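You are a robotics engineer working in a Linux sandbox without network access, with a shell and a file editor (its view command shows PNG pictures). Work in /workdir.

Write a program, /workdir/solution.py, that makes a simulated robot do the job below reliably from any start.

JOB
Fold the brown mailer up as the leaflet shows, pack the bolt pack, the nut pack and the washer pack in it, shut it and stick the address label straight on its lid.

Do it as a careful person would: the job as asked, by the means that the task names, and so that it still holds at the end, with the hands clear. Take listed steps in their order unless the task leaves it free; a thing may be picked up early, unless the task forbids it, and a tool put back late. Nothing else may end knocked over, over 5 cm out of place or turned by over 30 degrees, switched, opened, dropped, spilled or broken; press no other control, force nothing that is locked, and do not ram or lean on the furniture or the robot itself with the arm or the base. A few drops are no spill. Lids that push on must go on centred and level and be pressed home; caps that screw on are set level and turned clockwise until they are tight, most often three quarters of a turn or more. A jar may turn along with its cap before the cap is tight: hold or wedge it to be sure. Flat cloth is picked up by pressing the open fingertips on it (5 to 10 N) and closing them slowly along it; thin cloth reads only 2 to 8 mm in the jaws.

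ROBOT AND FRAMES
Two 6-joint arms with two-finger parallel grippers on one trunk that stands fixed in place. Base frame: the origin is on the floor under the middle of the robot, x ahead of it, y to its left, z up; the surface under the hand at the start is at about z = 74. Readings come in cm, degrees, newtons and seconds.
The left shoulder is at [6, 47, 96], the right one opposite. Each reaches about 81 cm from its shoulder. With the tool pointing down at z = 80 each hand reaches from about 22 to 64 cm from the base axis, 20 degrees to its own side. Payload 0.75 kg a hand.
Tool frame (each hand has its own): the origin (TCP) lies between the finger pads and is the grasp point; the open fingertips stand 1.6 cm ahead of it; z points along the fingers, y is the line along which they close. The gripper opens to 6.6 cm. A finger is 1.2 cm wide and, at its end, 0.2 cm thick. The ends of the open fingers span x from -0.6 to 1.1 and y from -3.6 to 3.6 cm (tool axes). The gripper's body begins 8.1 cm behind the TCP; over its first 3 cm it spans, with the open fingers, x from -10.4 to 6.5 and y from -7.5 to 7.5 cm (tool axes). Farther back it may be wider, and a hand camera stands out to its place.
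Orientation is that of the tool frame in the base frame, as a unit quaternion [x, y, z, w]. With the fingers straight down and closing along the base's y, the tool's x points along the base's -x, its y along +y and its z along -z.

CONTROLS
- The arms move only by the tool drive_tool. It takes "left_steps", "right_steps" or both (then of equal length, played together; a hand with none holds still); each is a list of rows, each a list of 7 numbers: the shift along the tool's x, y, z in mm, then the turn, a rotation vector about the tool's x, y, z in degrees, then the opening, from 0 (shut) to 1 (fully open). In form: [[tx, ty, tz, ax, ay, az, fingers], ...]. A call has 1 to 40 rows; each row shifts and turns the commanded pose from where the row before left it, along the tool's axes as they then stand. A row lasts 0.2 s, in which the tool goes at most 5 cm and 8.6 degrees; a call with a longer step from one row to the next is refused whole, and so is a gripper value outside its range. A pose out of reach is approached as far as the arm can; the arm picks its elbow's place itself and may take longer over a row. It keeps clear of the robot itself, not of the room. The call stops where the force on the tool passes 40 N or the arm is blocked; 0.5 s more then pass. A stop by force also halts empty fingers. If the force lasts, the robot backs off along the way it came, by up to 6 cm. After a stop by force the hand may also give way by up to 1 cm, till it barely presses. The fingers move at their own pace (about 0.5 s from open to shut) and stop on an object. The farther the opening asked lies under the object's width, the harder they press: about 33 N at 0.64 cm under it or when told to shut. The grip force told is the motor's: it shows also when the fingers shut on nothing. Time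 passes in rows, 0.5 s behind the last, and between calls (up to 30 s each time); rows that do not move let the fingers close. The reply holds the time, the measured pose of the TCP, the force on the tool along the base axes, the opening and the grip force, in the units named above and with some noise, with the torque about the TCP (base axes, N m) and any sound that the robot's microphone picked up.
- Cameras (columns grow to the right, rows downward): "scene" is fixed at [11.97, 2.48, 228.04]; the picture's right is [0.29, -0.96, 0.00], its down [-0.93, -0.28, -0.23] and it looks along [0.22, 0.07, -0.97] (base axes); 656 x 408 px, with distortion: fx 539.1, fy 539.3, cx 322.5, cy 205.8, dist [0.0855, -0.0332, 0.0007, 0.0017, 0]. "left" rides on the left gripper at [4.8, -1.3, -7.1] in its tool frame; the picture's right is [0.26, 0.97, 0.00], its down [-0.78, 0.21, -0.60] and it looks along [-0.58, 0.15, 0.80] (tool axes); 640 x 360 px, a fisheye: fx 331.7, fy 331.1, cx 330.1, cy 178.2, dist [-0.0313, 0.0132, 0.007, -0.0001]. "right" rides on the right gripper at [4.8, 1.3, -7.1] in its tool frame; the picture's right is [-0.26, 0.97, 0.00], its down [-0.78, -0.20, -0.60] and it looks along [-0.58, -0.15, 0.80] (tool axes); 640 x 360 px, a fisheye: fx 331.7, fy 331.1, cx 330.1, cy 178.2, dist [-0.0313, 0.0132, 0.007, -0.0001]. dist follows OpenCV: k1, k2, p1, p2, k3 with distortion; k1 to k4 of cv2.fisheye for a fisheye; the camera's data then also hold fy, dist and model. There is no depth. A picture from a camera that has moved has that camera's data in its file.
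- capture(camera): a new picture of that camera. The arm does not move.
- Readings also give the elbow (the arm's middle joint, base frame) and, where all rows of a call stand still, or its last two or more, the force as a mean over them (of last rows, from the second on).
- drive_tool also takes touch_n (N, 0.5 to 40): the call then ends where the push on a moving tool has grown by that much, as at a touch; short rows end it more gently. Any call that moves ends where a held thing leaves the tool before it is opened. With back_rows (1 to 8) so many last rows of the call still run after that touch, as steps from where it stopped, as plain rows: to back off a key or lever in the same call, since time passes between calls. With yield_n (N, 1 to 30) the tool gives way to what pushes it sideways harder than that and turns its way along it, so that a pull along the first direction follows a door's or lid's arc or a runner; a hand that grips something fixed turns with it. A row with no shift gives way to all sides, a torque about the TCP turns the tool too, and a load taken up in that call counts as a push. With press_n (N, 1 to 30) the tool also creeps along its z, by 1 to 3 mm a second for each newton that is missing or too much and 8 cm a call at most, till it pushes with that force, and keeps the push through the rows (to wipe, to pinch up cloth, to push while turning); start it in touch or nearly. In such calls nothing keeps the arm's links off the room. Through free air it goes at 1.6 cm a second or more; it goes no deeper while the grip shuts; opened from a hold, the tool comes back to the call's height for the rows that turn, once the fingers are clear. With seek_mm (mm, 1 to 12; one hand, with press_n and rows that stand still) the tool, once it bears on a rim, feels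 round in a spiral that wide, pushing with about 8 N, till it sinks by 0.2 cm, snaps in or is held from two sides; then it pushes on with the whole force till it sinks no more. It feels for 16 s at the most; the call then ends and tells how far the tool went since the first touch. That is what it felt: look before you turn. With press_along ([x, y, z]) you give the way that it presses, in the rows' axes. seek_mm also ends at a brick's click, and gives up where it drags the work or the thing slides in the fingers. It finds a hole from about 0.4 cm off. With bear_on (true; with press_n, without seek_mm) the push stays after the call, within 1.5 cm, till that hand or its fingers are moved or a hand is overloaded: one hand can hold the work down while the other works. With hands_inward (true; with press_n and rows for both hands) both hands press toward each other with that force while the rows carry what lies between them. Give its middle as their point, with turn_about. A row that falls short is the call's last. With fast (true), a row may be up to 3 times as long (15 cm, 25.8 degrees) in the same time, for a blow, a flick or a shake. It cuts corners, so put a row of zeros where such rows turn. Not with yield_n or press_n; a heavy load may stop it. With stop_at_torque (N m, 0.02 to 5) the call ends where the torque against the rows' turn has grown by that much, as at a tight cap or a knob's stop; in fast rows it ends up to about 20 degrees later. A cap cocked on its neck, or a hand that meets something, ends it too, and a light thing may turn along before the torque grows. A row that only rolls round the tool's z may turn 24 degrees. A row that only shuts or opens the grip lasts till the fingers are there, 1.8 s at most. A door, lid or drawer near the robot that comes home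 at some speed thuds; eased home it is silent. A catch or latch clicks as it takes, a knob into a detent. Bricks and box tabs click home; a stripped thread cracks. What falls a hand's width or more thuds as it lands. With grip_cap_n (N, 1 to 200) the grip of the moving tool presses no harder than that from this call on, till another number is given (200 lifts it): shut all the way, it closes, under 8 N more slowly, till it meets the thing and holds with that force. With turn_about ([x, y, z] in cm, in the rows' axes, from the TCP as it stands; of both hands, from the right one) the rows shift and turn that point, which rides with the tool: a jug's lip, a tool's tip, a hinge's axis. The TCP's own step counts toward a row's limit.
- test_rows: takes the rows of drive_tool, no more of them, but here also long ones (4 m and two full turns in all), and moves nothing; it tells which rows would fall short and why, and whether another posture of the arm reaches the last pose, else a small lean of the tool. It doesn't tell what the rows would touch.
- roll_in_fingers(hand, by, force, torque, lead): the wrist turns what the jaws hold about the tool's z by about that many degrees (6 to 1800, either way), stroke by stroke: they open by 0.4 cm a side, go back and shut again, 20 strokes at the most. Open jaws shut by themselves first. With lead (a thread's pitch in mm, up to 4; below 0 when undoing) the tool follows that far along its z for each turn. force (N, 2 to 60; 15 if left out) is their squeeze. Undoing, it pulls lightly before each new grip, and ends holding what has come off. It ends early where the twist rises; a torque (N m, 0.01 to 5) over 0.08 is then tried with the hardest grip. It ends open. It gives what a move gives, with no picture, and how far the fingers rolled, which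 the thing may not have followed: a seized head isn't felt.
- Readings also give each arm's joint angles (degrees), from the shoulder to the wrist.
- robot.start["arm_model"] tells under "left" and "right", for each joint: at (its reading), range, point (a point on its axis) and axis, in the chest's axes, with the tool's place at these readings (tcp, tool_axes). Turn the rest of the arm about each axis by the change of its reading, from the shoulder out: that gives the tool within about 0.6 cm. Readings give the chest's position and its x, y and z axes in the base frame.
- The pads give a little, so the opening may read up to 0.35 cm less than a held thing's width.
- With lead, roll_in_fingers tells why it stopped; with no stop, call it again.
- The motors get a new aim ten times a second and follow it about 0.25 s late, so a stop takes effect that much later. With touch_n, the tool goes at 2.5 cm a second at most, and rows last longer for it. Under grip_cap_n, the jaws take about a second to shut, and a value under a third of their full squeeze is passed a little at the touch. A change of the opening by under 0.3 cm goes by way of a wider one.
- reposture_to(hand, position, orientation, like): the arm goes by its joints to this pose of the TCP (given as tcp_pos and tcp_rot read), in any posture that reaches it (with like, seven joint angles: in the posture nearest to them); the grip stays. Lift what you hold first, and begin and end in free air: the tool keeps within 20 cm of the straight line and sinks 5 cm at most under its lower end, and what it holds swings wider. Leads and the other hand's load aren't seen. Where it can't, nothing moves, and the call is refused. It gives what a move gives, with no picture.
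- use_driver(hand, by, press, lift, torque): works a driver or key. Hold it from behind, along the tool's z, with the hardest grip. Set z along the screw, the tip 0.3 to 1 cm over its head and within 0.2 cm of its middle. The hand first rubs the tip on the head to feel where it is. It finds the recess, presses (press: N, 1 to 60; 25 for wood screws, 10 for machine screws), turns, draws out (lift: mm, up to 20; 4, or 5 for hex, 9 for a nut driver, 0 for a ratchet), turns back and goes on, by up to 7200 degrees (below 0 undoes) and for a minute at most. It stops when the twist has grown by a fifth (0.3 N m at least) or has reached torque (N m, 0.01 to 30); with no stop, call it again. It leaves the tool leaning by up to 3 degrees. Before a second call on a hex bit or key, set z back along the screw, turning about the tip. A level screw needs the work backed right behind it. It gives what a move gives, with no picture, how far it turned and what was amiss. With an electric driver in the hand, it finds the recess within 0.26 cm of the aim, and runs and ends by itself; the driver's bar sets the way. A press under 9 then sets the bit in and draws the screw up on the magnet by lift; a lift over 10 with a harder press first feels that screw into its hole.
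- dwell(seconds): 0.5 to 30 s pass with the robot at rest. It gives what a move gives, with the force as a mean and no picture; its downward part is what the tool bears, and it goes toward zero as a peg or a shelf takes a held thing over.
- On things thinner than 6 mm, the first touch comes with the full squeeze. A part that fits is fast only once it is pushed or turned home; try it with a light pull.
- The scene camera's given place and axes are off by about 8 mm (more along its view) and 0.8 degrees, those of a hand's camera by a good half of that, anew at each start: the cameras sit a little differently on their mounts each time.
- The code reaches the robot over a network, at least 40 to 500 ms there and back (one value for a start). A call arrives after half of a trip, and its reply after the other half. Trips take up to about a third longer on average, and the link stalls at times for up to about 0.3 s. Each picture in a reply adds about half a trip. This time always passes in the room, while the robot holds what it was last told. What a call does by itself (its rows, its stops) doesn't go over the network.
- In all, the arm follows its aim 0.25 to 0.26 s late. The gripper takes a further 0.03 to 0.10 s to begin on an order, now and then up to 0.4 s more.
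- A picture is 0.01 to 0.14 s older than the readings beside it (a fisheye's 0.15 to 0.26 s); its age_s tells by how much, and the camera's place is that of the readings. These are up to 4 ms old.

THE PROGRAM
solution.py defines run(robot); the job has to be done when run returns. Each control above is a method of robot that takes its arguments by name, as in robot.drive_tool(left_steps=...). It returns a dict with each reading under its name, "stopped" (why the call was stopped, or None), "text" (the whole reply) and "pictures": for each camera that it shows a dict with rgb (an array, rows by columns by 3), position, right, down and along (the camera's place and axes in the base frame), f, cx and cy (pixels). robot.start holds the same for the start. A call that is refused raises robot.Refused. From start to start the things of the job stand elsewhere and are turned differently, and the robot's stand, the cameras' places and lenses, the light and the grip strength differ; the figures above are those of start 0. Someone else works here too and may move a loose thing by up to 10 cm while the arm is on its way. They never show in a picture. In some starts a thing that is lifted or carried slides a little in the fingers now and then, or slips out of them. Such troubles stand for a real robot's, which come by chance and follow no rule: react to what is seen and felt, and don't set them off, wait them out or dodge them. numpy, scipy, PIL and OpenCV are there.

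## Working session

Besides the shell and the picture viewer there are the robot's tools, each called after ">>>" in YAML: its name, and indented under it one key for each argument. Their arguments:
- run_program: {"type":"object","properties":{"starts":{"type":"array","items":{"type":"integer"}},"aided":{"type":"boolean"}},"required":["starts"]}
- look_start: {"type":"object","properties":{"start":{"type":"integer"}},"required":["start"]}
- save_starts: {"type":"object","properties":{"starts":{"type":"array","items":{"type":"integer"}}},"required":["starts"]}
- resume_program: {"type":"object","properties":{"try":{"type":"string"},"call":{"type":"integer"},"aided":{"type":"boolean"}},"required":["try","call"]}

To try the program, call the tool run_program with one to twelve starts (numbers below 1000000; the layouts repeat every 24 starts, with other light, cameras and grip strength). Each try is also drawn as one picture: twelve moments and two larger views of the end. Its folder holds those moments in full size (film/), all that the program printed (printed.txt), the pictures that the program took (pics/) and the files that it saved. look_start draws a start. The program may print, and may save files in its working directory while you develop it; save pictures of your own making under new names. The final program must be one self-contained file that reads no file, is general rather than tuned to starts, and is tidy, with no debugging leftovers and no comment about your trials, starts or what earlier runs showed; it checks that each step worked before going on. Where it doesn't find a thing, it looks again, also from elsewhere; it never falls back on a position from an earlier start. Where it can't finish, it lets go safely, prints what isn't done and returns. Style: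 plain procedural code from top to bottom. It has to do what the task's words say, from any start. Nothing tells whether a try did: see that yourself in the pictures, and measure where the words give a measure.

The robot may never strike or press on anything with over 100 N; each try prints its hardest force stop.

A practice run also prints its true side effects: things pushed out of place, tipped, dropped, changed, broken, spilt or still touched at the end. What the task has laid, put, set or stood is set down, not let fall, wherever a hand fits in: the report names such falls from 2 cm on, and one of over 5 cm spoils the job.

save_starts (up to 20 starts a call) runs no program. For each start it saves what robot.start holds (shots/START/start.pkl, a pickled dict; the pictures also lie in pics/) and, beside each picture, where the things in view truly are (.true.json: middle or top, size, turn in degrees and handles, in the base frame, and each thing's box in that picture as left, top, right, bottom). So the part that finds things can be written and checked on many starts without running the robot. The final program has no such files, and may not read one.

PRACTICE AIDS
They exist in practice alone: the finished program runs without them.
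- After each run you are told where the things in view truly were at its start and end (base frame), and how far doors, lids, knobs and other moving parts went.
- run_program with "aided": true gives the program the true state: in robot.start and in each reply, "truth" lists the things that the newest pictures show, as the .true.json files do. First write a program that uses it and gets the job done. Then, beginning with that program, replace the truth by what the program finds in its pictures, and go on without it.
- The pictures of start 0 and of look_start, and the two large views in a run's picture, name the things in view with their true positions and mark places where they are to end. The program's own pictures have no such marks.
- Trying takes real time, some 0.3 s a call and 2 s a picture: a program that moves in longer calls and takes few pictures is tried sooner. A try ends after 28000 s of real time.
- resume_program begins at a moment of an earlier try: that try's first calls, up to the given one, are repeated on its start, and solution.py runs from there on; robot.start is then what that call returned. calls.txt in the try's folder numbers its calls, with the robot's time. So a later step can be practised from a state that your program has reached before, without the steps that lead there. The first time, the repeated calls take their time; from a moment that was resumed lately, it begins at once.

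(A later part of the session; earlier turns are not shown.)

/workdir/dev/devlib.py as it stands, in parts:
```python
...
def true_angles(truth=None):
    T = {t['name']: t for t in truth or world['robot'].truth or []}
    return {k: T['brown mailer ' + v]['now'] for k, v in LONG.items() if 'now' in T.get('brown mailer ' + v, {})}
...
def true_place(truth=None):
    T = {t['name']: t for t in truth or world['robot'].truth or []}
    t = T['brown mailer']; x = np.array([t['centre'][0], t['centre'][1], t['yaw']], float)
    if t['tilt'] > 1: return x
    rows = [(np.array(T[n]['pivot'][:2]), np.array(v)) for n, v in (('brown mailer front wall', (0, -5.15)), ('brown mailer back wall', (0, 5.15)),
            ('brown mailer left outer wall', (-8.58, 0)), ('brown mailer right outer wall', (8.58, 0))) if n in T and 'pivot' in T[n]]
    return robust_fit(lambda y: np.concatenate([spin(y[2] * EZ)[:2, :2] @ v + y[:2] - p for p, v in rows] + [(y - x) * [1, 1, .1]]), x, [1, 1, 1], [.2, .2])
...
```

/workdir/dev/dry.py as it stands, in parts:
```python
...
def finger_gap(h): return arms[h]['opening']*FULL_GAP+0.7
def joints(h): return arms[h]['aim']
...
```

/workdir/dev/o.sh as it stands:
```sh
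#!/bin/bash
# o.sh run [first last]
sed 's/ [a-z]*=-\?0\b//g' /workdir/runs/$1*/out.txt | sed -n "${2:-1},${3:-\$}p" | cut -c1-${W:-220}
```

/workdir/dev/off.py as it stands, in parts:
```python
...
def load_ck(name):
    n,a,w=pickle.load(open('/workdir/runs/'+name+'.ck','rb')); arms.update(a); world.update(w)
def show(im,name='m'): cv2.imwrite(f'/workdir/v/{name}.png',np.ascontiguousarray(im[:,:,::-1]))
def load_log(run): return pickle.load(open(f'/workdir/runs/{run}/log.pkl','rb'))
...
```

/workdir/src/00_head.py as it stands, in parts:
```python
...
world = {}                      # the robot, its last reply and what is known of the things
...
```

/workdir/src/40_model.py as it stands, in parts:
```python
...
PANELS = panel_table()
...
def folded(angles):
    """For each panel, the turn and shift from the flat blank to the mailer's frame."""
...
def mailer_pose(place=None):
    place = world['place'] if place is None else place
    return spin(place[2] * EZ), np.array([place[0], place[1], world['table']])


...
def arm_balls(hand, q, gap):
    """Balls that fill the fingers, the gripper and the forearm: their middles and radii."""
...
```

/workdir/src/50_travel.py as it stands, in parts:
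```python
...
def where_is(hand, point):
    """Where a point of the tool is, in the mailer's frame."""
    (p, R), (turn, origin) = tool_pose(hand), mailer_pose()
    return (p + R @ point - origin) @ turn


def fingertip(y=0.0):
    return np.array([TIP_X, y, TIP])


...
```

>>> resume_program:
  try: "028_start20"
  call: 102
  aided: true

```text
start 20: the program ran to its end; ended at 232 s after 15 calls; force stops 0; side effects: sp box front is still touched; picture: runs/029_start20/film.png
truly, at the start (base frame, cm): brown mailer middle [40.9, -0.7, 74.1], turned -88.0 degrees; bolt pack middle [57.6, 14.9, 75.0], turned 19.0 degrees; brown mailer inside top [41.3, -0.7, 74.3], turned -88.0 degrees; nut pack middle [45.2, 23.0, 74.9], turned 88.0 degrees; washer pack middle [64.6, 41.4, 74.9], turned 117.0 degrees; address label middle [50.4, -29.4, 81.5], turned -93.0 degrees; brown mailer right front ear middle [33.7, -11.4, 74.1], turned to -0.0 degrees (shut 90.0, open 0.0); brown mailer front wall middle [33.3, -0.9, 74.1], turned to 0.0 degrees (shut 90.0, open 0.0); brown mailer left front ear middle [33.1, 9.5, 74.1], turned to -0.0 degrees (shut 90.0, open 0.0); brown mailer right outer wall middle [41.2, -11.8, 74.1], turned to -0.0 degrees (shut 90.0, open 0.0); brown mailer left inner wall middle [40.4, 16.0, 74.1], turned to 0.0 degrees (shut 90.0, open 0.0); brown mailer left wall top middle [40.5, 13.2, 74.1], turned to -0.0 degrees (shut 90.0, open 0.0); brown mailer right wall top middle [41.3, -14.6, 74.1], turned to -0.0 degrees (shut 90.0, open 0.0); brown mailer left outer wall middle [40.6, 10.4, 74.1], turned to -0.0 degrees (shut 90.0, open 0.0); brown mailer right inner wall middle [41.3, -17.4, 74.1], turned to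 0.0 degrees (shut 90.0, open 0.0); brown mailer right back ear middle [48.7, -11.0, 74.1], turned to 0.0 degrees (shut 90.0, open 0.0)
truly, at the end (base frame, cm): brown mailer middle [44.1, 4.1, 74.1], turned -87.0 degrees; bolt pack middle [57.7, 18.6, 75.0], turned -1.0 degrees; brown mailer inside top [44.5, 4.2, 74.3], turned -87.0 degrees; nut pack middle [45.3, 27.0, 74.9], turned 91.0 degrees; washer pack middle [64.6, 41.4, 74.9], turned 117.0 degrees; address label middle [50.4, -29.4, 81.5], turned -93.0 degrees; brown mailer front wall middle [39.0, 3.8, 76.6], turned to 90.2 degrees (shut 90.0, open 0.0); brown mailer right inner wall middle [44.7, -5.6, 80.2], turned to 59.5 degrees (shut 90.0, open 0.0); brown mailer right wall top middle [44.8, -7.5, 78.4], turned to 32.2 degrees (shut 90.0, open 0.0); brown mailer left front ear middle [38.4, 14.3, 76.5], turned to -0.1 degrees (shut 90.0, open 0.0); brown mailer right front ear middle [41.7, -4.3, 76.5], turned to 89.2 degrees (shut 90.0, open 0.0); brown mailer right outer wall middle [44.7, -6.0, 76.1], turned to 51.9 degrees (shut 90.0, open 0.0); brown mailer right lid wing middle [53.5, -4.6, 83.5], turned to 0.7 degrees (shut 90.0, open 0.0); brown mailer left outer wall middle [43.5, 15.2, 74.2], turned to 1.0 degrees (shut 90.0, open 0.0); brown mailer back wall middle [50.2, 4.5, 76.5], turned to 68.6 degrees (shut 90.0, open 0.0); brown mailer left wall top middle [43.3, 18.0, 74.2], turned to -0.1 degrees (shut 90.0, open 0.0)
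truly, parts that move: brown mailer right front ear turns from 90 (shut) to 0 (open) degrees: -0 at the start, -0.1 to 154.1 on the way, 89.2 at the end; brown mailer front wall turns from 90 (shut) to 0 (open) degrees: 0 at the start, 0 to 90.4 on the way, 90.2 at the end; brown mailer left front ear turns from 90 (shut) to 0 (open) degrees: -0 at the start, -0.2 to -0 on the way, -0.1 at the end; brown mailer right outer wall turns from 90 (shut) to 0 (open) degrees: -0 at the start, -2 to 90.7 on the way, 51.9 at the end; brown mailer left inner wall turns from 90 (shut) to 0 (open) degrees: 0 at the start, 0 to 0.1 on the way, 0.1 at the end; brown mailer left wall top turns from 90 (shut) to 0 (open) degrees: -0 at the start, -0.1 to -0 on the way, -0.1 at the end; brown mailer right wall top turns from 90 (shut) to 0 (open) degrees: -0 at the start, -0 to 63.5 on the way, 32.2 at the end; brown mailer left outer wall turns from 90 (shut) to 0 (open) degrees: -0 at the start, -0 to 1.6 on the way, 1 at the end
```

```bash
cd /workdir && dev/o.sh 029
```

```text
106 t218 roll r lag[ 0.2  -0.27 -0.16] F[-0.8, -1.6, -5.1] g1.49 | ([44.1, 4.2, 74.2], -86.0, 0) fw=90 bw=69 low=1 rfe=89 rbe=86 rlw=1 row=70 rwt=1 riw=1
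107 t219 roll r lag[ 0.6  -0.67 -0.28] F[-2.2, -4.1, -5.6] g5.16 | ([44.1, 4.2, 74.1], -86.0, 0) fw=90 bw=69 low=1 rfe=91 rbe=91 rlw=1 row=91 rwt=13 riw=10
108 t221 roll r lag[ 0.92 -0.88 -0.11] F[1.1, -2.7, -4.1] g5.16 | ([44.1, 4.2, 74.1], -86.0, 0) fw=90 bw=69 low=1 rfe=92 rbe=94 rlw=1 row=91 rwt=37 riw=12
109 t223 roll r lag[ 0.85 -0.36  0.52] F[-5.7, -7.6, 3.3] g4.94 | ([44.1, 4.2, 74.1], -86.0, 0) fw=90 bw=69 low=1 rfe=91 rbe=101 rlw=1 row=91 rwt=62 riw=16
110 t224 roll r lag[0.69 0.   0.86] F[-5.6, -8.8, 5.9] g4.35 | ([44.1, 4.2, 74.1], -86.0, 0) fw=90 bw=69 low=1 rfe=90 rbe=103 rlw=1 row=91 rwt=64 riw=34
111 t225 roll r lag[0.54 0.11 0.91] F[-5.6, -8.3, 5.9] g3.40 | ([44.1, 4.2, 74.1], -86.0, 0) fw=90 bw=68 low=1 rfe=91 rbe=96 rlw=1 row=90 rwt=51 riw=74
112 t226 roll r lag[0.52 0.32 1.65] F[-8.1, -11.9, 12.6] g2.38 | ([44.1, 4.2, 74.1], -86.0, 0) fw=90 bw=68 low=1 rfe=93 rbe=94 rlw=1 row=91 rwt=43 riw=98
113 t227 roll r lag[0.47 0.68 1.97] F[3.6, 7.1, 8.1] g2.21 | ([44.1, 4.2, 74.1], -86.0, 0) fw=90 bw=68 low=1 rfe=90 rbe=92 rlw=1 row=90 rwt=38 riw=105
114 t229 pinched r lag[0.51 0.58 1.94] F[-0.2, 1.6, 7.2] g2.11 l lag[ 0.23 -0.04 -0.07] F[-4.3, 2.1, 12.1] g0.22 | ([44.1, 4.2, 74.1], -86.0, 0) fw=90 bw=68 low=1 rfe=89 rbe=89 rlw=1 row=89 rwt=35 riw=110
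CHECK pinched_right call 114 t 228.6
115 t232 free r lag[-0.13 -0.12 -0.16] F[-0.6, 0.4, -5.0] g2.59 | ([44.1, 4.1, 74.1], -87.0, 0) fw=90 bw=69 low=1 rfe=89 rbe=86 rlw=1 row=52 rwt=32 riw=60
115 t232 observed  | ([44.1, 4.1, 74.1], -87.0, 0) fw=90 bw=69 low=1 rfe=89 rbe=86 rlw=1 row=52 rwt=32 riw=60
```

```bash
cd /workdir && cat > /tmp/t.py <<'E'
exec(open('/workdir/dev/opt.py').read())
load_ck('029_start20/pinched_right')
L=load_log('029_start20')
ims=[]
for l in L:
    if 107<=l['n']<=114 and l['name']=='drive_tool':
        r=l['r']; world['reply']=r; world['place']=true_place(r['truth'])+world['frame']; world['angles'].update(true_angles(r['truth']))
        g=finger_gap('right')
        print(l['n'],where_is('right',fingertip(-g/2)),where_is('right',fingertip(g/2)), r['right_gripper_force'])
        im=np.full((330,320,3),255,np.uint8); R,p=mailer_pose()
        px=lambda v:(int(28*(v[0]-2)),int(320-28*v[2]))
        c,rr=arm_balls('right',joints('right'),g)
        for ci,ri in zip((c-p)@R,rr): cv2.circle(im,px(ci),int(28*ri),(200,0,0),1)
        for n,(Rp,pp) in folded(world['angles']).items():
            if n.startswith('right') and 'wing' not in n or n=='floor':
                cc=PANELS[n]['corners']; v=np.c_[cc,np.full(len(cc),.15)]@Rp.T+pp
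                cv2.polylines(im,[np.array([px(x) for x in v])],True,(0,0,200) if 'ear' in n else (120,70,0),2)
        ims.append(im)
show(np.vstack([np.hstack(ims[:4]),np.hstack(ims[4:8])]))
E
python3 /tmp/t.py; ls runs/029_start20/pics; python3 - <<'E'
import cv2,glob
f=sorted(glob.glob('/workdir/runs/029_start20/pics/*.png'))[-2:]
import numpy as np
cv2.imwrite('/workdir/v/m2.png',np.hstack([cv2.imread(x) for x in f]))
E
```

```text
107 [10.26  0.04  3.64] [7.44 0.02 7.96] 0.1
108 [9.78 0.32 3.7 ] [6.14 0.08 7.35] 0.0
109 [9.23 0.3  4.1 ] [ 4.76 -0.07  6.18] 0.0
110 [8.82 0.18 3.93] [ 4.64 -0.09  5.09] 0.5
111 [8.68 0.04 3.49] [ 5.3  -0.04  3.83] 0.4
112 [8.64 0.04 3.44] [6.26 0.05 3.48] 13.2
113 [8.67 0.04 3.45] [6.46 0.04 3.5 ] 21.4
114 [8.73 0.07 3.42] [6.62 0.06 3.47] 23.9
154_right.json
154_right.png
155_left.json
155_left.png
```

View /workdir/v/m.png

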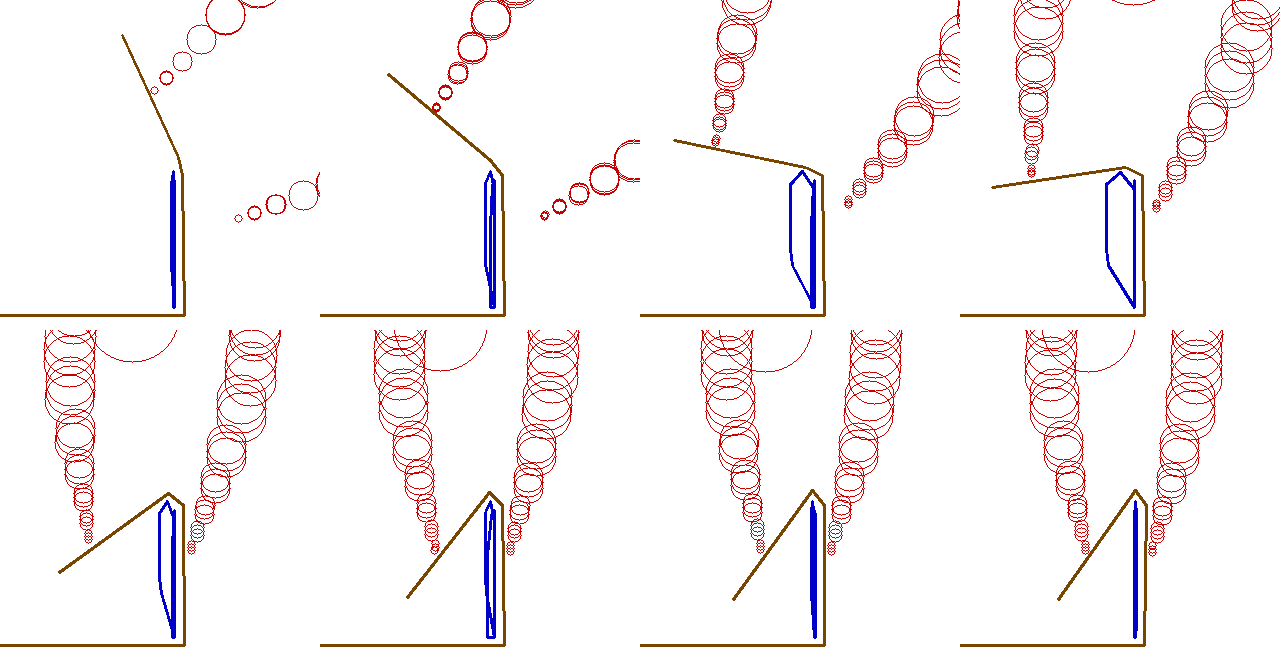

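View /workdir/v/m2.png

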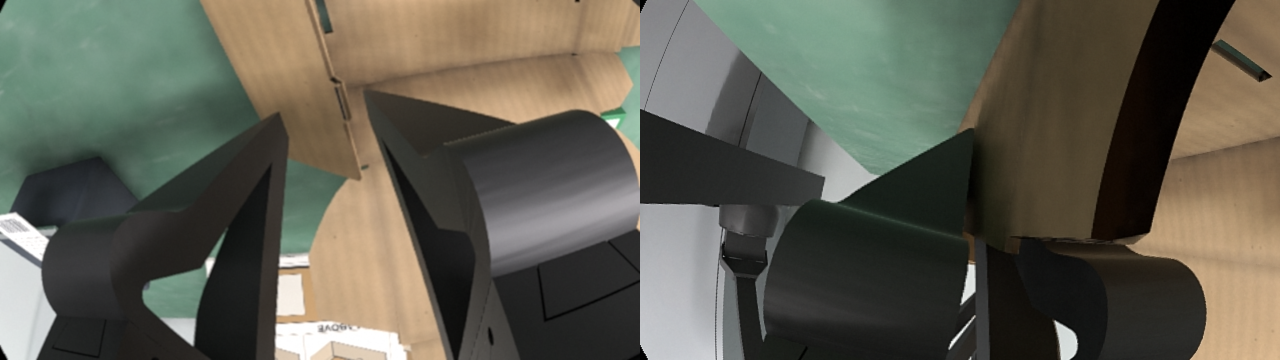

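```bash
cd /workdir; ls; ls src dev runs; cat mk.sh; wc -l src/*.py dev/*.py
```

```text
dev
mk.sh
pics
runs
shots
solution.py
src
start0
v
dev:
a1.pkl
a1.py
a2.py
a3.py
cam.py
common.py
devlib.py
dry.py
e1.py
e10.py
e11.py
e12.py
e13.py
e14.py
e15.py
e16.py
e2.py
e3.py
e4.py
e5.py
e6.py
e7.py
e8.py
e9.py
flat.py
kin.py
lib0.py
mont.py
o.sh
off.py
old_60_fold.txt
opt.py
t1.py

runs:
003_start9
004_start33
004_start9
005_start9
006_start13
006_start20
006_start44
007_start20
008_start20
009_start20
010_start20
011_start20
012_start20
013_start20
014_start20
015_start20
016_start20
017_start20
018_start20
019_start20
020_start20
021_start20
022_start20
023_start20
024_start20
025_start20
026_start20
027_start20
028_start20
029_start20

src:
00_head.py
10_arm.py
20_cam.py
30_blank.py
40_model.py
50_travel.py
60_fold.py
#!/bin/bash
# mk.sh experiment.py [try/checkpoint]
cd /workdir; cat src/[0-8]*.py dev/devlib.py dev/common.py dev/$1 > solution.py
[ -n "$2" ] && echo "RESUME='$2'" >> solution.py
python3 -c "import ast;ast.parse(open('solution.py').read())"; date
   81 src/00_head.py
  191 src/10_arm.py
   65 src/20_cam.py
  198 src/30_blank.py
  108 src/40_model.py
  133 src/50_travel.py
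  226 src/60_fold.py
   23 dev/a1.py
   37 dev/a2.py
   28 dev/a3.py
   39 dev/cam.py
   67 dev/common.py
   55 dev/devlib.py
   31 dev/dry.py
   26 dev/e1.py
   40 dev/e10.py
   10 dev/e11.py
   11 dev/e12.py
   11 dev/e13.py
    8 dev/e14.py
    7 dev/e15.py
    2 dev/e16.py
   25 dev/e2.py
   29 dev/e3.py
   22 dev/e4.py
   36 dev/e5.py
   36 dev/e6.py
   31 dev/e7.py
   37 dev/e8.py
   39 dev/e9.py
   45 dev/flat.py
   15 dev/kin.py
   69 dev/lib0.py
   15 dev/mont.py
   22 dev/off.py
   33 dev/opt.py
   23 dev/t1.py
 1874 total
```

```bash
cd /workdir; cat src/00_head.py src/10_arm.py
```

```text
"""Fold the brown mailer, pack the three packs, shut it and label it.

Lengths are in cm and angles in degrees. The mailer's frame has its origin on the table under the middle
of the mailer's floor, X to the mailer's right, Y toward its lid and Z up.
"""
import cv2
import numpy as np
from scipy.ndimage import distance_transform_edt, map_coordinates
from scipy.spatial.transform import Rotation

HANDS = ('left', 'right')
JOINTS = [0, 1, 3, 4, 5, 6]
EX, EY, EZ = np.eye(3)
FULL_GAP = 6.6
TIP = 1.7                       # fingertips ahead of the TCP
TIP_X = 0.22                    # middle of a fingertip along the tool's x
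FRICTION = np.array([0.14, 0.62, 0.34, 0.06, 0.04, 0.22])     # dead band of each joint
GIVE = np.array([1.0, 0.25, 0.22, 1.5, 0.5, 3.0])             # of each joint per N m of load
SAG = np.array([0.0, 0.17, 0.155, 1.2, 0.4, 0.0])             # of each joint per N m of the arm's weight

world = {}                      # the robot, its last reply and what is known of the things
arms = {}                       # for each hand: its model, its calibration and its commanded pose


class GiveUp(Exception):
    """A step could not be done."""


# ---------------------------------------------------------------- geometry

def unit(v):
    v = np.asarray(v, float)
    return v / np.linalg.norm(v)


def spin(vector):
    """Rotation matrix of a rotation vector in degrees."""
    return cv2.Rodrigues(np.radians(np.asarray(vector, float)))[0]


def spin_of(matrix):
    return np.degrees(Rotation.from_matrix(matrix).as_rotvec())


def frame(z, y):
    """Axes with this z and with y as near as may be to the one given."""
    z = unit(z)
    y = unit(y - z * (np.asarray(y, float) @ z))
    return np.column_stack([np.cross(y, z), y, z])


def wrap(angle, period=360.0):
    return (angle + period / 2) % period - period / 2


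def sind(angle):
    return np.sin(np.radians(angle))


def cosd(angle):
    return np.cos(np.radians(angle))


def robust_fit(misses, x, spread, scales, centre=None, weight=1.0):
    """Gauss-Newton on misses(x), discounting those beyond each scale in turn; x is held near centre by spread."""
    x = np.array(x, float)
    spread = np.asarray(spread, float)
    centre = x.copy() if centre is None else centre
    steps = np.minimum(0.05 * spread, 0.03)
    for scale in scales:
        now = misses(x)
        J = np.column_stack([(misses(x + step * unit_step) - now) / step for step, unit_step in zip(steps, np.eye(len(x)))])
        change = np.zeros(len(x))
        for _ in range(3):
            weights = weight / scale ** 2 / (1 + ((now + J @ change) / scale) ** 2)
            normal = J.T @ (J * weights[:, None]) + np.diag(spread ** -2.0)
            change = -np.linalg.solve(normal, J.T @ (weights * now) + (x - centre) / spread ** 2)
        x += change
    return x


# ---------------------------------------------------------------- arms

def chain(hand, q):
    """Joint points, joint axes, TCP and tool axes at the joint angles q."""
    arm = arms[hand]
    turn, shift = np.eye(3), np.zeros(3)
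    points, axes = [], []
    for point, axis, angle in zip(arm['points'], arm['axes'], q - arm['at']):
        points.append(turn @ point + shift)
        axes.append(turn @ axis)
        step = spin(axis * angle)
        shift = turn @ (point - step @ point) + shift
        turn = turn @ step
    return np.array(points), np.array(axes), turn @ arm['tcp'] + shift, turn @ arm['tool']


def solve(hand, p, R, q):
    """The joint angles near q that give this pose, or None."""
    q = np.array(q, float)
    for _ in range(60):
        points, axes, now_p, now_R = chain(hand, q)
        error = np.r_[p - now_p, 20 * np.radians(spin_of(R @ now_R.T))]
        if np.linalg.norm(error) < 0.003:
            limits = arms[hand]['limits']
            read = q - arms[hand]['offsets']
            inside = np.all(read > limits[:, 0] + 2) and np.all(read < limits[:, 1] - 2)
            return q if inside and read[2] > 24 else None
        J = np.vstack([np.cross(axes, now_p - points).T, 20 * axes.T])
        step = np.degrees(np.linalg.solve(J.T @ J + 0.05 * np.eye(6), J.T @ error))
        q += step * min(1.0, 20 / (np.abs(step).max() + 1e-9))
    return None


def sag(hand, q):
    """How far each joint hangs past its command under the arm's own weight."""
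    points, axes, p, R = chain(hand, q)
    masses = ((0.4 * points[1] + 0.6 * points[2], 0.8, 2), (0.5 * (points[2] + points[4]), 0.75, 3),
              (0.6 * points[4] + 0.4 * p - 1.2 * R[:, 0], 0.75, 6))
    torque = np.zeros(6)
    for centre, mass, count in masses:
        torque[:count] += np.sum(np.cross(centre - points[:count], -0.098 * mass * EZ) * axes[:count], axis=1)
    return SAG * torque


def read_joints(hand):
    """The joint readings, refined by the finer reading of the TCP."""
    reply = world['reply']
    q = np.array(reply[hand + '_joint angles'], float)[JOINTS]
    points, axes, p, _ = chain(hand, q)
    J = np.radians(np.cross(axes, p - points).T)
    return q + J.T @ np.linalg.solve(J @ J.T + 0.01 * np.eye(3), np.array(reply[hand + '_tcp_pos']) - p)


def joints(hand):
    return read_joints(hand) + arms[hand]['offsets']


def tool_pose(hand):
    """Where the tool truly is."""
    return chain(hand, joints(hand))[2:]


def finger_gap(hand):
    return world['reply'][hand + '_finger_gap']


def set_up_arms(robot):
    world.clear()
    world.update(robot=robot, reply=robot.start, table=74.0)
    chest = np.array(robot.start['chest position'], float)
    chest_axes = np.array(robot.start['chest axes'], float)
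    for hand in HANDS:
        model = robot.start['arm_model'][hand]
        axes = np.array(model['axis'], float)[JOINTS] @ chest_axes
        arms[hand] = dict(points=np.array(model['point'], float)[JOINTS] @ chest_axes + chest,
                          axes=axes / np.linalg.norm(axes, axis=1, keepdims=True),
                          at=np.array(model['at'], float)[JOINTS], limits=np.array(model['range'], float)[JOINTS],
                          tcp=np.array(model['tcp'], float) @ chest_axes + chest,
                          tool=Rotation.from_matrix((np.array(model['tool_axes']) @ chest_axes).T).as_matrix(),
                          offsets=np.zeros(6), mount=np.zeros(6), bias=np.zeros(6), lead=np.zeros(6), opening=1.0,
                          push=np.zeros(3))
        arms[hand]['aim'] = read_joints(hand)
    for hand in HANDS:
        reposture(hand, joints(hand))


def reposture(hand, q):
    """Swing the arm straight through its joints' angles to q. This also makes its commanded pose known."""
    arm = arms[hand]
    lead = np.clip(12 * (q - joints(hand)) * FRICTION, -FRICTION, FRICTION)
    command = q - arm['offsets'] + lead - sag(hand, q)
    p, R = chain(hand, command)[2:]
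    world['reply'] = world['robot'].reposture_to(hand=hand, position=p.tolist(), orientation=Rotation.from_matrix(R).as_quat().tolist(),
                                                 like=np.insert(command, 2, 0.0).tolist())
    arm.update(command=(p, R), aim=q, bias=np.zeros(6), lead=lead, push=np.zeros(3))
    return take_stock()


def take_stock():
    """After a move that was cut short, guess the commanded poses from the readings. Returns what cut it short."""
    reply = world['reply']
    short = [hand for hand in HANDS if reply['stopped'] or hand + ' hand out of reach' in reply['text']]
    for hand in short:
        q = read_joints(hand)
        arms[hand].update(command=chain(hand, q - sag(hand, q))[2:], aim=joints(hand), lead=np.zeros(6), bias=np.zeros(6),
                          push=np.zeros(3))
    return reply['stopped'] or ('the %s hand fell short' % short[0] if short else None)


def give(hand, q, push):
    """How far past q each joint must be sent for the fingertips to push with this force."""
    points, axes, p, R = chain(hand, q)
    return GIVE * (np.cross(axes, p + TIP * R[:, 2] - points) @ push) / 100


def rows_for(hand, route):
    """Rows that take the hand through these (true joint angles, opening, push), allowing for sag and friction."""
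    arm = arms[hand]
    rows = []
    for q, opening, push in route:
        change = q - arm['aim']
        arm['lead'] = np.clip(arm['lead'] + 12 * change * FRICTION, -FRICTION, FRICTION)
        goal_p, goal_R = chain(hand, q - arm['offsets'] + arm['lead'] + arm['bias'] + give(hand, q, push) - sag(hand, q))[2:]
        p, R = arm['command']
        shift, turn = R.T @ (goal_p - p), spin_of(R.T @ goal_R)
        shift *= min(1.0, 4.9 / (np.linalg.norm(shift) + 1e-9))
        turn *= min(1.0, 8.4 / (np.linalg.norm(turn) + 1e-9))
        rows.append([*(10 * shift).tolist(), *turn.tolist(), float(np.clip(opening, 0, 1))])
        arm.update(command=(p + R @ shift, R @ spin(turn)), aim=q, opening=opening, push=push)
    return rows


def play(routes, **options):
    """Play a route for one hand or for both. Returns why it was stopped, or None."""
    length = max(len(route) for route in routes.values())
    routes = {hand: route + route[-1:] * (length - len(route)) for hand, route in routes.items()}
    for first in range(0, length, 40):
        steps = {hand + '_steps': rows_for(hand, route[first:first + 40]) for hand, route in routes.items()}
        world['reply'] = world['robot'].drive_tool(**steps, **options)
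        trouble = take_stock()
        if trouble:
            return trouble
    return None


def plan(hand, poses, speed=12.0, turn_speed=35.0, start=None):
    """A route along straight lines through the poses (TCP, axes, gap or None, push), at cm/s and degrees/s."""
    q, opening, push = start or standing(hand)
    route = []
    for goal_p, goal_R, gap, goal_push in poses:
        p, R = chain(hand, q)[2:]
        turn = spin_of(R.T @ goal_R)
        first_opening, goal_opening = opening, opening if gap is None else gap / FULL_GAP
        first_push = push
        count = int(np.ceil(max(np.linalg.norm(goal_p - p) / speed, np.linalg.norm(turn) / turn_speed,
                                np.linalg.norm(goal_push - push) / 20, 0.1) / 0.2 - 0.01))
        for k in np.arange(1, count + 1) / count:
            last, q = q, solve(hand, p + k * (goal_p - p), R @ spin(k * turn), q)
            if q is None or np.abs(q - last).max() > 45:
                raise GiveUp('the %s hand cannot reach %s' % (hand, np.round(goal_p, 1)))
            opening, push = first_opening + k * (goal_opening - first_opening), first_push + k * (goal_push - first_push)
            route.append((q, opening, push))
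    return route


def standing(hand):
    return arms[hand]['aim'], arms[hand]['opening'], arms[hand]['push']


def move(hand, poses, speed=12.0, turn_speed=35.0, **options):
    return play({hand: plan(hand, poses, speed, turn_speed)}, **options)


def lag(hand):
    """How far the TCP lies from where it was sent."""
    return tool_pose(hand)[0] - chain(hand, arms[hand]['aim'])[2]


def settle(hand, tolerance=0.12, tries=3):
    """In free air, trim the command until the hand stands where it was sent."""
    arm = arms[hand]
    for _ in range(tries):
        if np.linalg.norm(lag(hand)) < tolerance:
            return
        error = arm['aim'] - joints(hand)
        lead = np.clip(arm['lead'] + 12 * error * FRICTION, -FRICTION, FRICTION)
        arm['bias'] = np.clip(arm['bias'] + np.where(lead * arm['lead'] > 0, 0.8, 0.4) * error, -2, 2)
        arm['lead'] = lead
        play({hand: [standing(hand)] * 2})
```

```bash
cd /workdir; cat src/40_model.py src/50_travel.py
```

```text
# ---------------------------------------------------------------- the mailer as hinged panels

def panel_table():
    """Each panel: its parent, a point on its crease, the crease's axis and its corners in the flat blank."""
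    def both(half):
        return half + [(-x, y) for x, y in half[::-1]]

    table = {'floor': (None, (0, 0), (0, 0), both([(8.58, -5.15), (8.58, 5.15)])),
             'front': ('floor', (0, -5.15), (-1, 0), both([(8.25, -10.15), (8.25, -5.15)])),
             'back': ('floor', (0, 5.15), (1, 0), both([(8.25, 5.15), (8.25, 10.15)])),
             'lid': ('back', (0, 10.15), (1, 0), both([(7.5, 10.15), (7.5, 20.15)])),
             'flap': ('lid', (0, 20.15), (1, 0), both([(7.07, 20.15), (7.07, 22.7), (6.85, 23.4), (6.4, 24.0), (5.8, 24.37), (5.1, 24.5)]))}
    ear = [(8.25, 5.45), (12.55, 5.45), (12.92, 5.9), (12.92, 8.4), (10.5, 9.8), (8.25, 9.97)]
    wing = [(7.47, 10.25), (8.2, 10.45), (8.9, 10.87), (9.7, 11.6), (10.6, 12.9), (11.25, 14.0), (11.6, 14.85), (11.6, 18.13), (7.47, 19.47)]
    for side, s in (('left', -1), ('right', 1)):
        for name, parent, crease, corners in (
                (' front ear', 'front', 8.24, [(x, -y) for x, y in ear]), (' back ear', 'back', 8.24, ear), (' wing', 'lid', 7.47, wing),
                (' outer', 'floor', 8.58, [(8.58, -5.32), (13.58, -5.32), (13.58, 5.32), (8.58, 5.32)]),
                (' top', side + ' outer', 13.58, [(13.58, -4.92), (14.26, -4.92), (14.26, 4.92), (13.58, 4.92)]),
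                (' inner', side + ' top', 14.26, [(14.26, -4.88), (19.05, -4.62), (19.05, 4.62), (14.26, 4.88)])):
            table[side + name] = (parent, (s * crease, 0), (0, -s), [(s * x, y) for x, y in corners])
    panels = {}
    for name, (parent, point, axis, corners) in table.items():
        corners = np.array(corners, float)
        along = np.roll(corners, -1, axis=0) - corners
        out = np.c_[along[:, 1], -along[:, 0]] / np.linalg.norm(along, axis=1, keepdims=True)
        out *= np.sign(out[0] @ (corners[0] - corners.mean(axis=0)))
        panels[name] = dict(parent=parent, point=np.r_[point, CARD / 2], axis=np.r_[axis, 0.0], corners=corners, out=out,
                            reach=np.sum(out * corners, axis=1))
    return panels


PANELS = panel_table()
CREASES = list(PANELS)[1:]
SIGN = {'left': -1, 'right': 1}
OTHER = {'left': 'right', 'right': 'left'}


def folded(angles):
    """For each panel, the turn and shift from the flat blank to the mailer's frame."""
    frames = {'floor': (np.eye(3), np.zeros(3))}
    for name in CREASES:
        panel = PANELS[name]
        R, p = frames[panel['parent']]
        turn = spin(angles[name] * panel['axis'])
        frames[name] = (R @ turn, p + R @ (panel['point'] - turn @ panel['point']))
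    return frames


def on_panel(name, point, **changes):
    """Where a point of the flat blank lies in the mailer's frame, with some creases at other angles."""
    R, p = folded({**world['angles'], **changes})[name]
    return R @ np.asarray(point, float) + p


def mailer_pose(place=None):
    place = world['place'] if place is None else place
    return spin(place[2] * EZ), np.array([place[0], place[1], world['table']])


def panel_distances(points, angles=None):
    """How far each point of the base frame lies from each panel."""
    R, p = mailer_pose()
    points = (points - p) @ R
    distances = {}
    for name, (R, p) in folded(angles or world['angles']).items():
        flat = (points - p) @ R
        beside = np.maximum(np.max(flat[:, :2] @ PANELS[name]['out'].T - PANELS[name]['reach'], axis=1), 0)
        distances[name] = np.hypot(beside, flat[:, 2] - CARD / 2) - CARD / 2
    return distances


# ---------------------------------------------------------------- room for the arms

FINGER_BALLS = np.array([(x, (inner + outer) / 2, z, (outer - inner) / 2) for z, low, high, inner, outer in (
    (1.5, -0.15, 0.6, 0.0, 0.3), (0.9, -0.3, 0.6, 0.05, 0.55), (0.1, -0.45, 0.6, 0.1, 0.85), (-0.9, -0.7, 0.65, 0.2, 1.3),
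    (-2.1, -0.95, 0.7, 0.3, 1.75), (-3.7, -1.4, 0.8, 0.45, 2.3), (-5.3, -1.65, 1.45, 0.6, 2.5), (-6.8, -0.9, 0.9, 0.6, 2.5))
    for x in (low, (low + high) / 2, high)])
BODY_BALLS = np.array([(x, y, -8.7, 1.4) for x in (-0.7, 0.7) for y in np.linspace(-6.1, 6.1, 8)]
                      + [(x, y, -10.7, 2.5) for x in (-1.4, 0.3) for y in (-1.2, 1.2)]
                      + [(-5.5, 0, -11.5, 2.5), (-8.1, 0, -11.5, 2.5), (0, 0, -15, 3.8), (0, 0, -18, 4), (0, 0, -21, 4)])
TIP_BALLS = np.r_[0:12, len(FINGER_BALLS):len(FINGER_BALLS) + 12]


def arm_balls(hand, q, gap):
    """Balls that fill the fingers, the gripper and the forearm: their middles and radii."""
    points, _, p, R = chain(hand, q)
    finger = FINGER_BALLS + [0, gap / 2, 0, 0]
    balls = np.vstack([finger, finger * [1, -1, 1, 1], BODY_BALLS, [(5.2, 1.3 * SIGN[hand], -8.4, 1.7), (3.2, 0, -9.5, 1.5)]])
    forearm = np.linspace(points[4], points[2], 8)[1:]
    return np.vstack([balls[:, :3] @ R.T + p, forearm]), np.r_[balls[:, 3], np.full(len(forearm), 3.8)]


def room(hand, q, gap, tips=True, angles=None, other=None):
    """The least distance of an arm from the things round it, and which thing that is."""
    centres, radii = arm_balls(hand, q, gap)
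    other_centres, other_radii = arm_balls(OTHER[hand], *(other or (arms[OTHER[hand]]['aim'], arms[OTHER[hand]]['opening'] * FULL_GAP)))
    distances = panel_distances(centres, angles)
    distances['table'] = centres[:, 2] - world['table']
    for name, (middle, yaw, half) in world['obstacles'].items():
        distances[name] = np.linalg.norm(np.maximum(np.abs((centres - middle) @ spin(yaw * EZ)) - half, 0), axis=1)
    if not tips:
        for values in distances.values():
            values[TIP_BALLS] = 99
    distances['other arm'] = np.min(np.linalg.norm(centres[:, None] - other_centres, axis=2) - other_radii, axis=1)
    return min((np.min(values - radii), name) for name, values in distances.items())


# ---------------------------------------------------------------- travel through free air

NO_PUSH = np.zeros(3)


def postures(hand, p, R):
    """All sets of joint angles, elbow up, that give this pose."""
    wrist = p - 20 * R[:, 2]
    out = wrist - arms[hand]['points'][0]
    q = np.array([SIGN[hand] * np.degrees(np.arctan2(out[1], out[0])), 20.0, 90.0, 0, 0, 0])
    for _ in range(8):
        points, axes, _, straight = chain(hand, q)
        J = np.cross(axes[:3], points[4] - points[:3]).T
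        q[:3] += np.clip(np.degrees(np.linalg.solve(J.T @ J + np.eye(3), J.T @ (wrist - points[4]))), -25, 25)
    basis = frame(np.cross(axes[3], axes[4]), axes[4])
    turn = basis.T @ R @ straight.T @ basis
    roll, bend = np.degrees(np.arctan2(turn[1, 0], -turn[2, 0])), np.degrees(np.arccos(np.clip(turn[0, 0], -1, 1)))
    twist = np.degrees(np.arctan2(turn[0, 1], turn[0, 2])) * np.sign(axes[5] @ axes[3])
    found = [solve(hand, p, R, np.r_[q[:3], wrap(roll + flip), sign * bend, wrap(twist + flip)]) for flip, sign in ((0, 1), (180, -1))]
    return [q for q in found if q is not None]


def home(hand):
    return np.array([25.0, -5, 95, 0, 85, 0]) + arms[hand]['offsets']


def swing_room(hand, first, last, gap):
    """The least room along a swing of the joints, less at its ends than is asked in its middle."""
    travel = np.abs(last - first) @ [1.0, 1.0, 0.9, 0.5, 0.5, 0.25]
    shares = np.linspace(0, 1, int(travel / 2.5) + 3)[1:-1]
    least = 99
    for k in shares[np.argsort(np.abs(shares - 0.5))]:
        least = min(least, room(hand, first + k * (last - first), gap)[0] + max(0.0, 1.7 - 0.15 * travel * min(k, 1 - k)))
        if least < 0:
            break
    return least


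def way_to(hand, goal, gap):
    """Postures through which the arm swings to the goal with room to spare."""
    start = arms[hand]['aim']
    up, back = np.array([0, -16, 4, 0, 0, 0]), np.array([-18, -22, 14, 0, 0, 0])
    ways = [[], [(start + goal) / 2 + up], [start + up, goal + up], [start + back, goal + back], [start + up, goal + back],
            [start + back, goal + up], [start + 2 * up, goal + 2 * up], [start + up, home(hand), goal + up],
            [start + back, home(hand), goal + back]]
    dice = np.random.default_rng(0)
    ways += [[end + dice.normal(size=6) * [12, 8, 10, 12, 12, 12] + up for end in (start, goal)] for _ in range(25)]
    for way in ways:
        if all(swing_room(hand, a, b, gap) > 2.0 for a, b in zip([start] + way, way + [goal])):
            return way + [goal]
    return None


def swing_to(hand, goal, gap=None):
    """Swing the arm to these joint angles, round whatever is in the way. Returns whether there was a way."""
    gap = arms[hand]['opening'] * FULL_GAP if gap is None else gap
    way = way_to(hand, goal, max(gap, arms[hand]['opening'] * FULL_GAP))
    if way is None:
        return False
    if abs(gap - arms[hand]['opening'] * FULL_GAP) > 0.01:
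        play({hand: [(arms[hand]['aim'], gap / FULL_GAP, NO_PUSH)]})
    for q in way:
        stopped = reposture(hand, q)
        if stopped:
            raise GiveUp('the %s arm was stopped on its way: %s' % (hand, stopped))
    return True


def fit_postures(hand, poses):
    """The postures at the first pose from which the hand can follow the other poses, the best first."""
    rated = []
    for q in postures(hand, *poses[0][:2]):
        try:
            route = np.array([q] + [step[0] for step in plan(hand, poses[1:], 15, 40, start=(q, 1.0, NO_PUSH))])
        except GiveUp:
            continue
        rated.append((np.abs(q - arms[hand]['aim']).max() + 0.5 * abs(q[3]) + 10 * max(0, 20 - np.abs(route[:, 4]).min()), q))
    return [q for _, q in sorted(rated, key=lambda pair: pair[0])]


def approach(hand, poses):
    """Travel to the first of these poses, in a posture from which the others can be reached."""
    for q in fit_postures(hand, poses):
        if swing_to(hand, q, poses[0][2]):
            return
    raise GiveUp('the %s hand finds no way to %s' % (hand, np.round(poses[0][0], 1)))


def go_home(hand):
    if not swing_to(hand, home(hand)):
        raise GiveUp('the %s arm finds no way back' % hand)


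def at(R, point, where, gap=None, push=NO_PUSH):
    """The pose in which a point of the tool lies at `where`; the axes, place and push are in the mailer's frame."""
    turn, origin = mailer_pose()
    return origin + turn @ (np.asarray(where, float) - R @ point), turn @ R, gap, turn @ np.asarray(push, float)


def where_is(hand, point):
    """Where a point of the tool is, in the mailer's frame."""
    (p, R), (turn, origin) = tool_pose(hand), mailer_pose()
    return (p + R @ point - origin) @ turn


def fingertip(y=0.0):
    return np.array([TIP_X, y, TIP])


def backed(pose, by, gap=None):
    """The pose drawn back along the fingers."""
    return pose[0] - by * pose[1][:, 2], pose[1], pose[2] if gap is None else gap, NO_PUSH


def raised(pose, by, gap=None):
    return pose[0] + by * EZ, pose[1], pose[2] if gap is None else gap, NO_PUSH


def pointing(hand, azimuth, elevation, roll):
    """Tool axes in the mailer's frame. The hand comes in from its own side, `azimuth` round toward the front and
    `elevation` above the table. At roll 0 its camera is on top; at roll 90 it is on the side of the lid."""
    z = -np.array([SIGN[hand] * cosd(azimuth) * cosd(elevation), -sind(azimuth) * cosd(elevation), sind(elevation)])
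    level = np.array([-sind(azimuth) * SIGN[hand], -cosd(azimuth), 0]) * SIGN[hand]
    return frame(z, -level) @ spin(SIGN[hand] * roll * EZ)


def lowest_tip(R, gap):
    """The corner of the fingertips that touches the table first."""
    corners = np.array([(x, s * (gap / 2 + 0.1), TIP) for x in (-0.28, 0.72) for s in (-1, 1)])
    heights = corners @ R[2]
    return corners[heights < heights.min() + 0.08].mean(axis=0)
```

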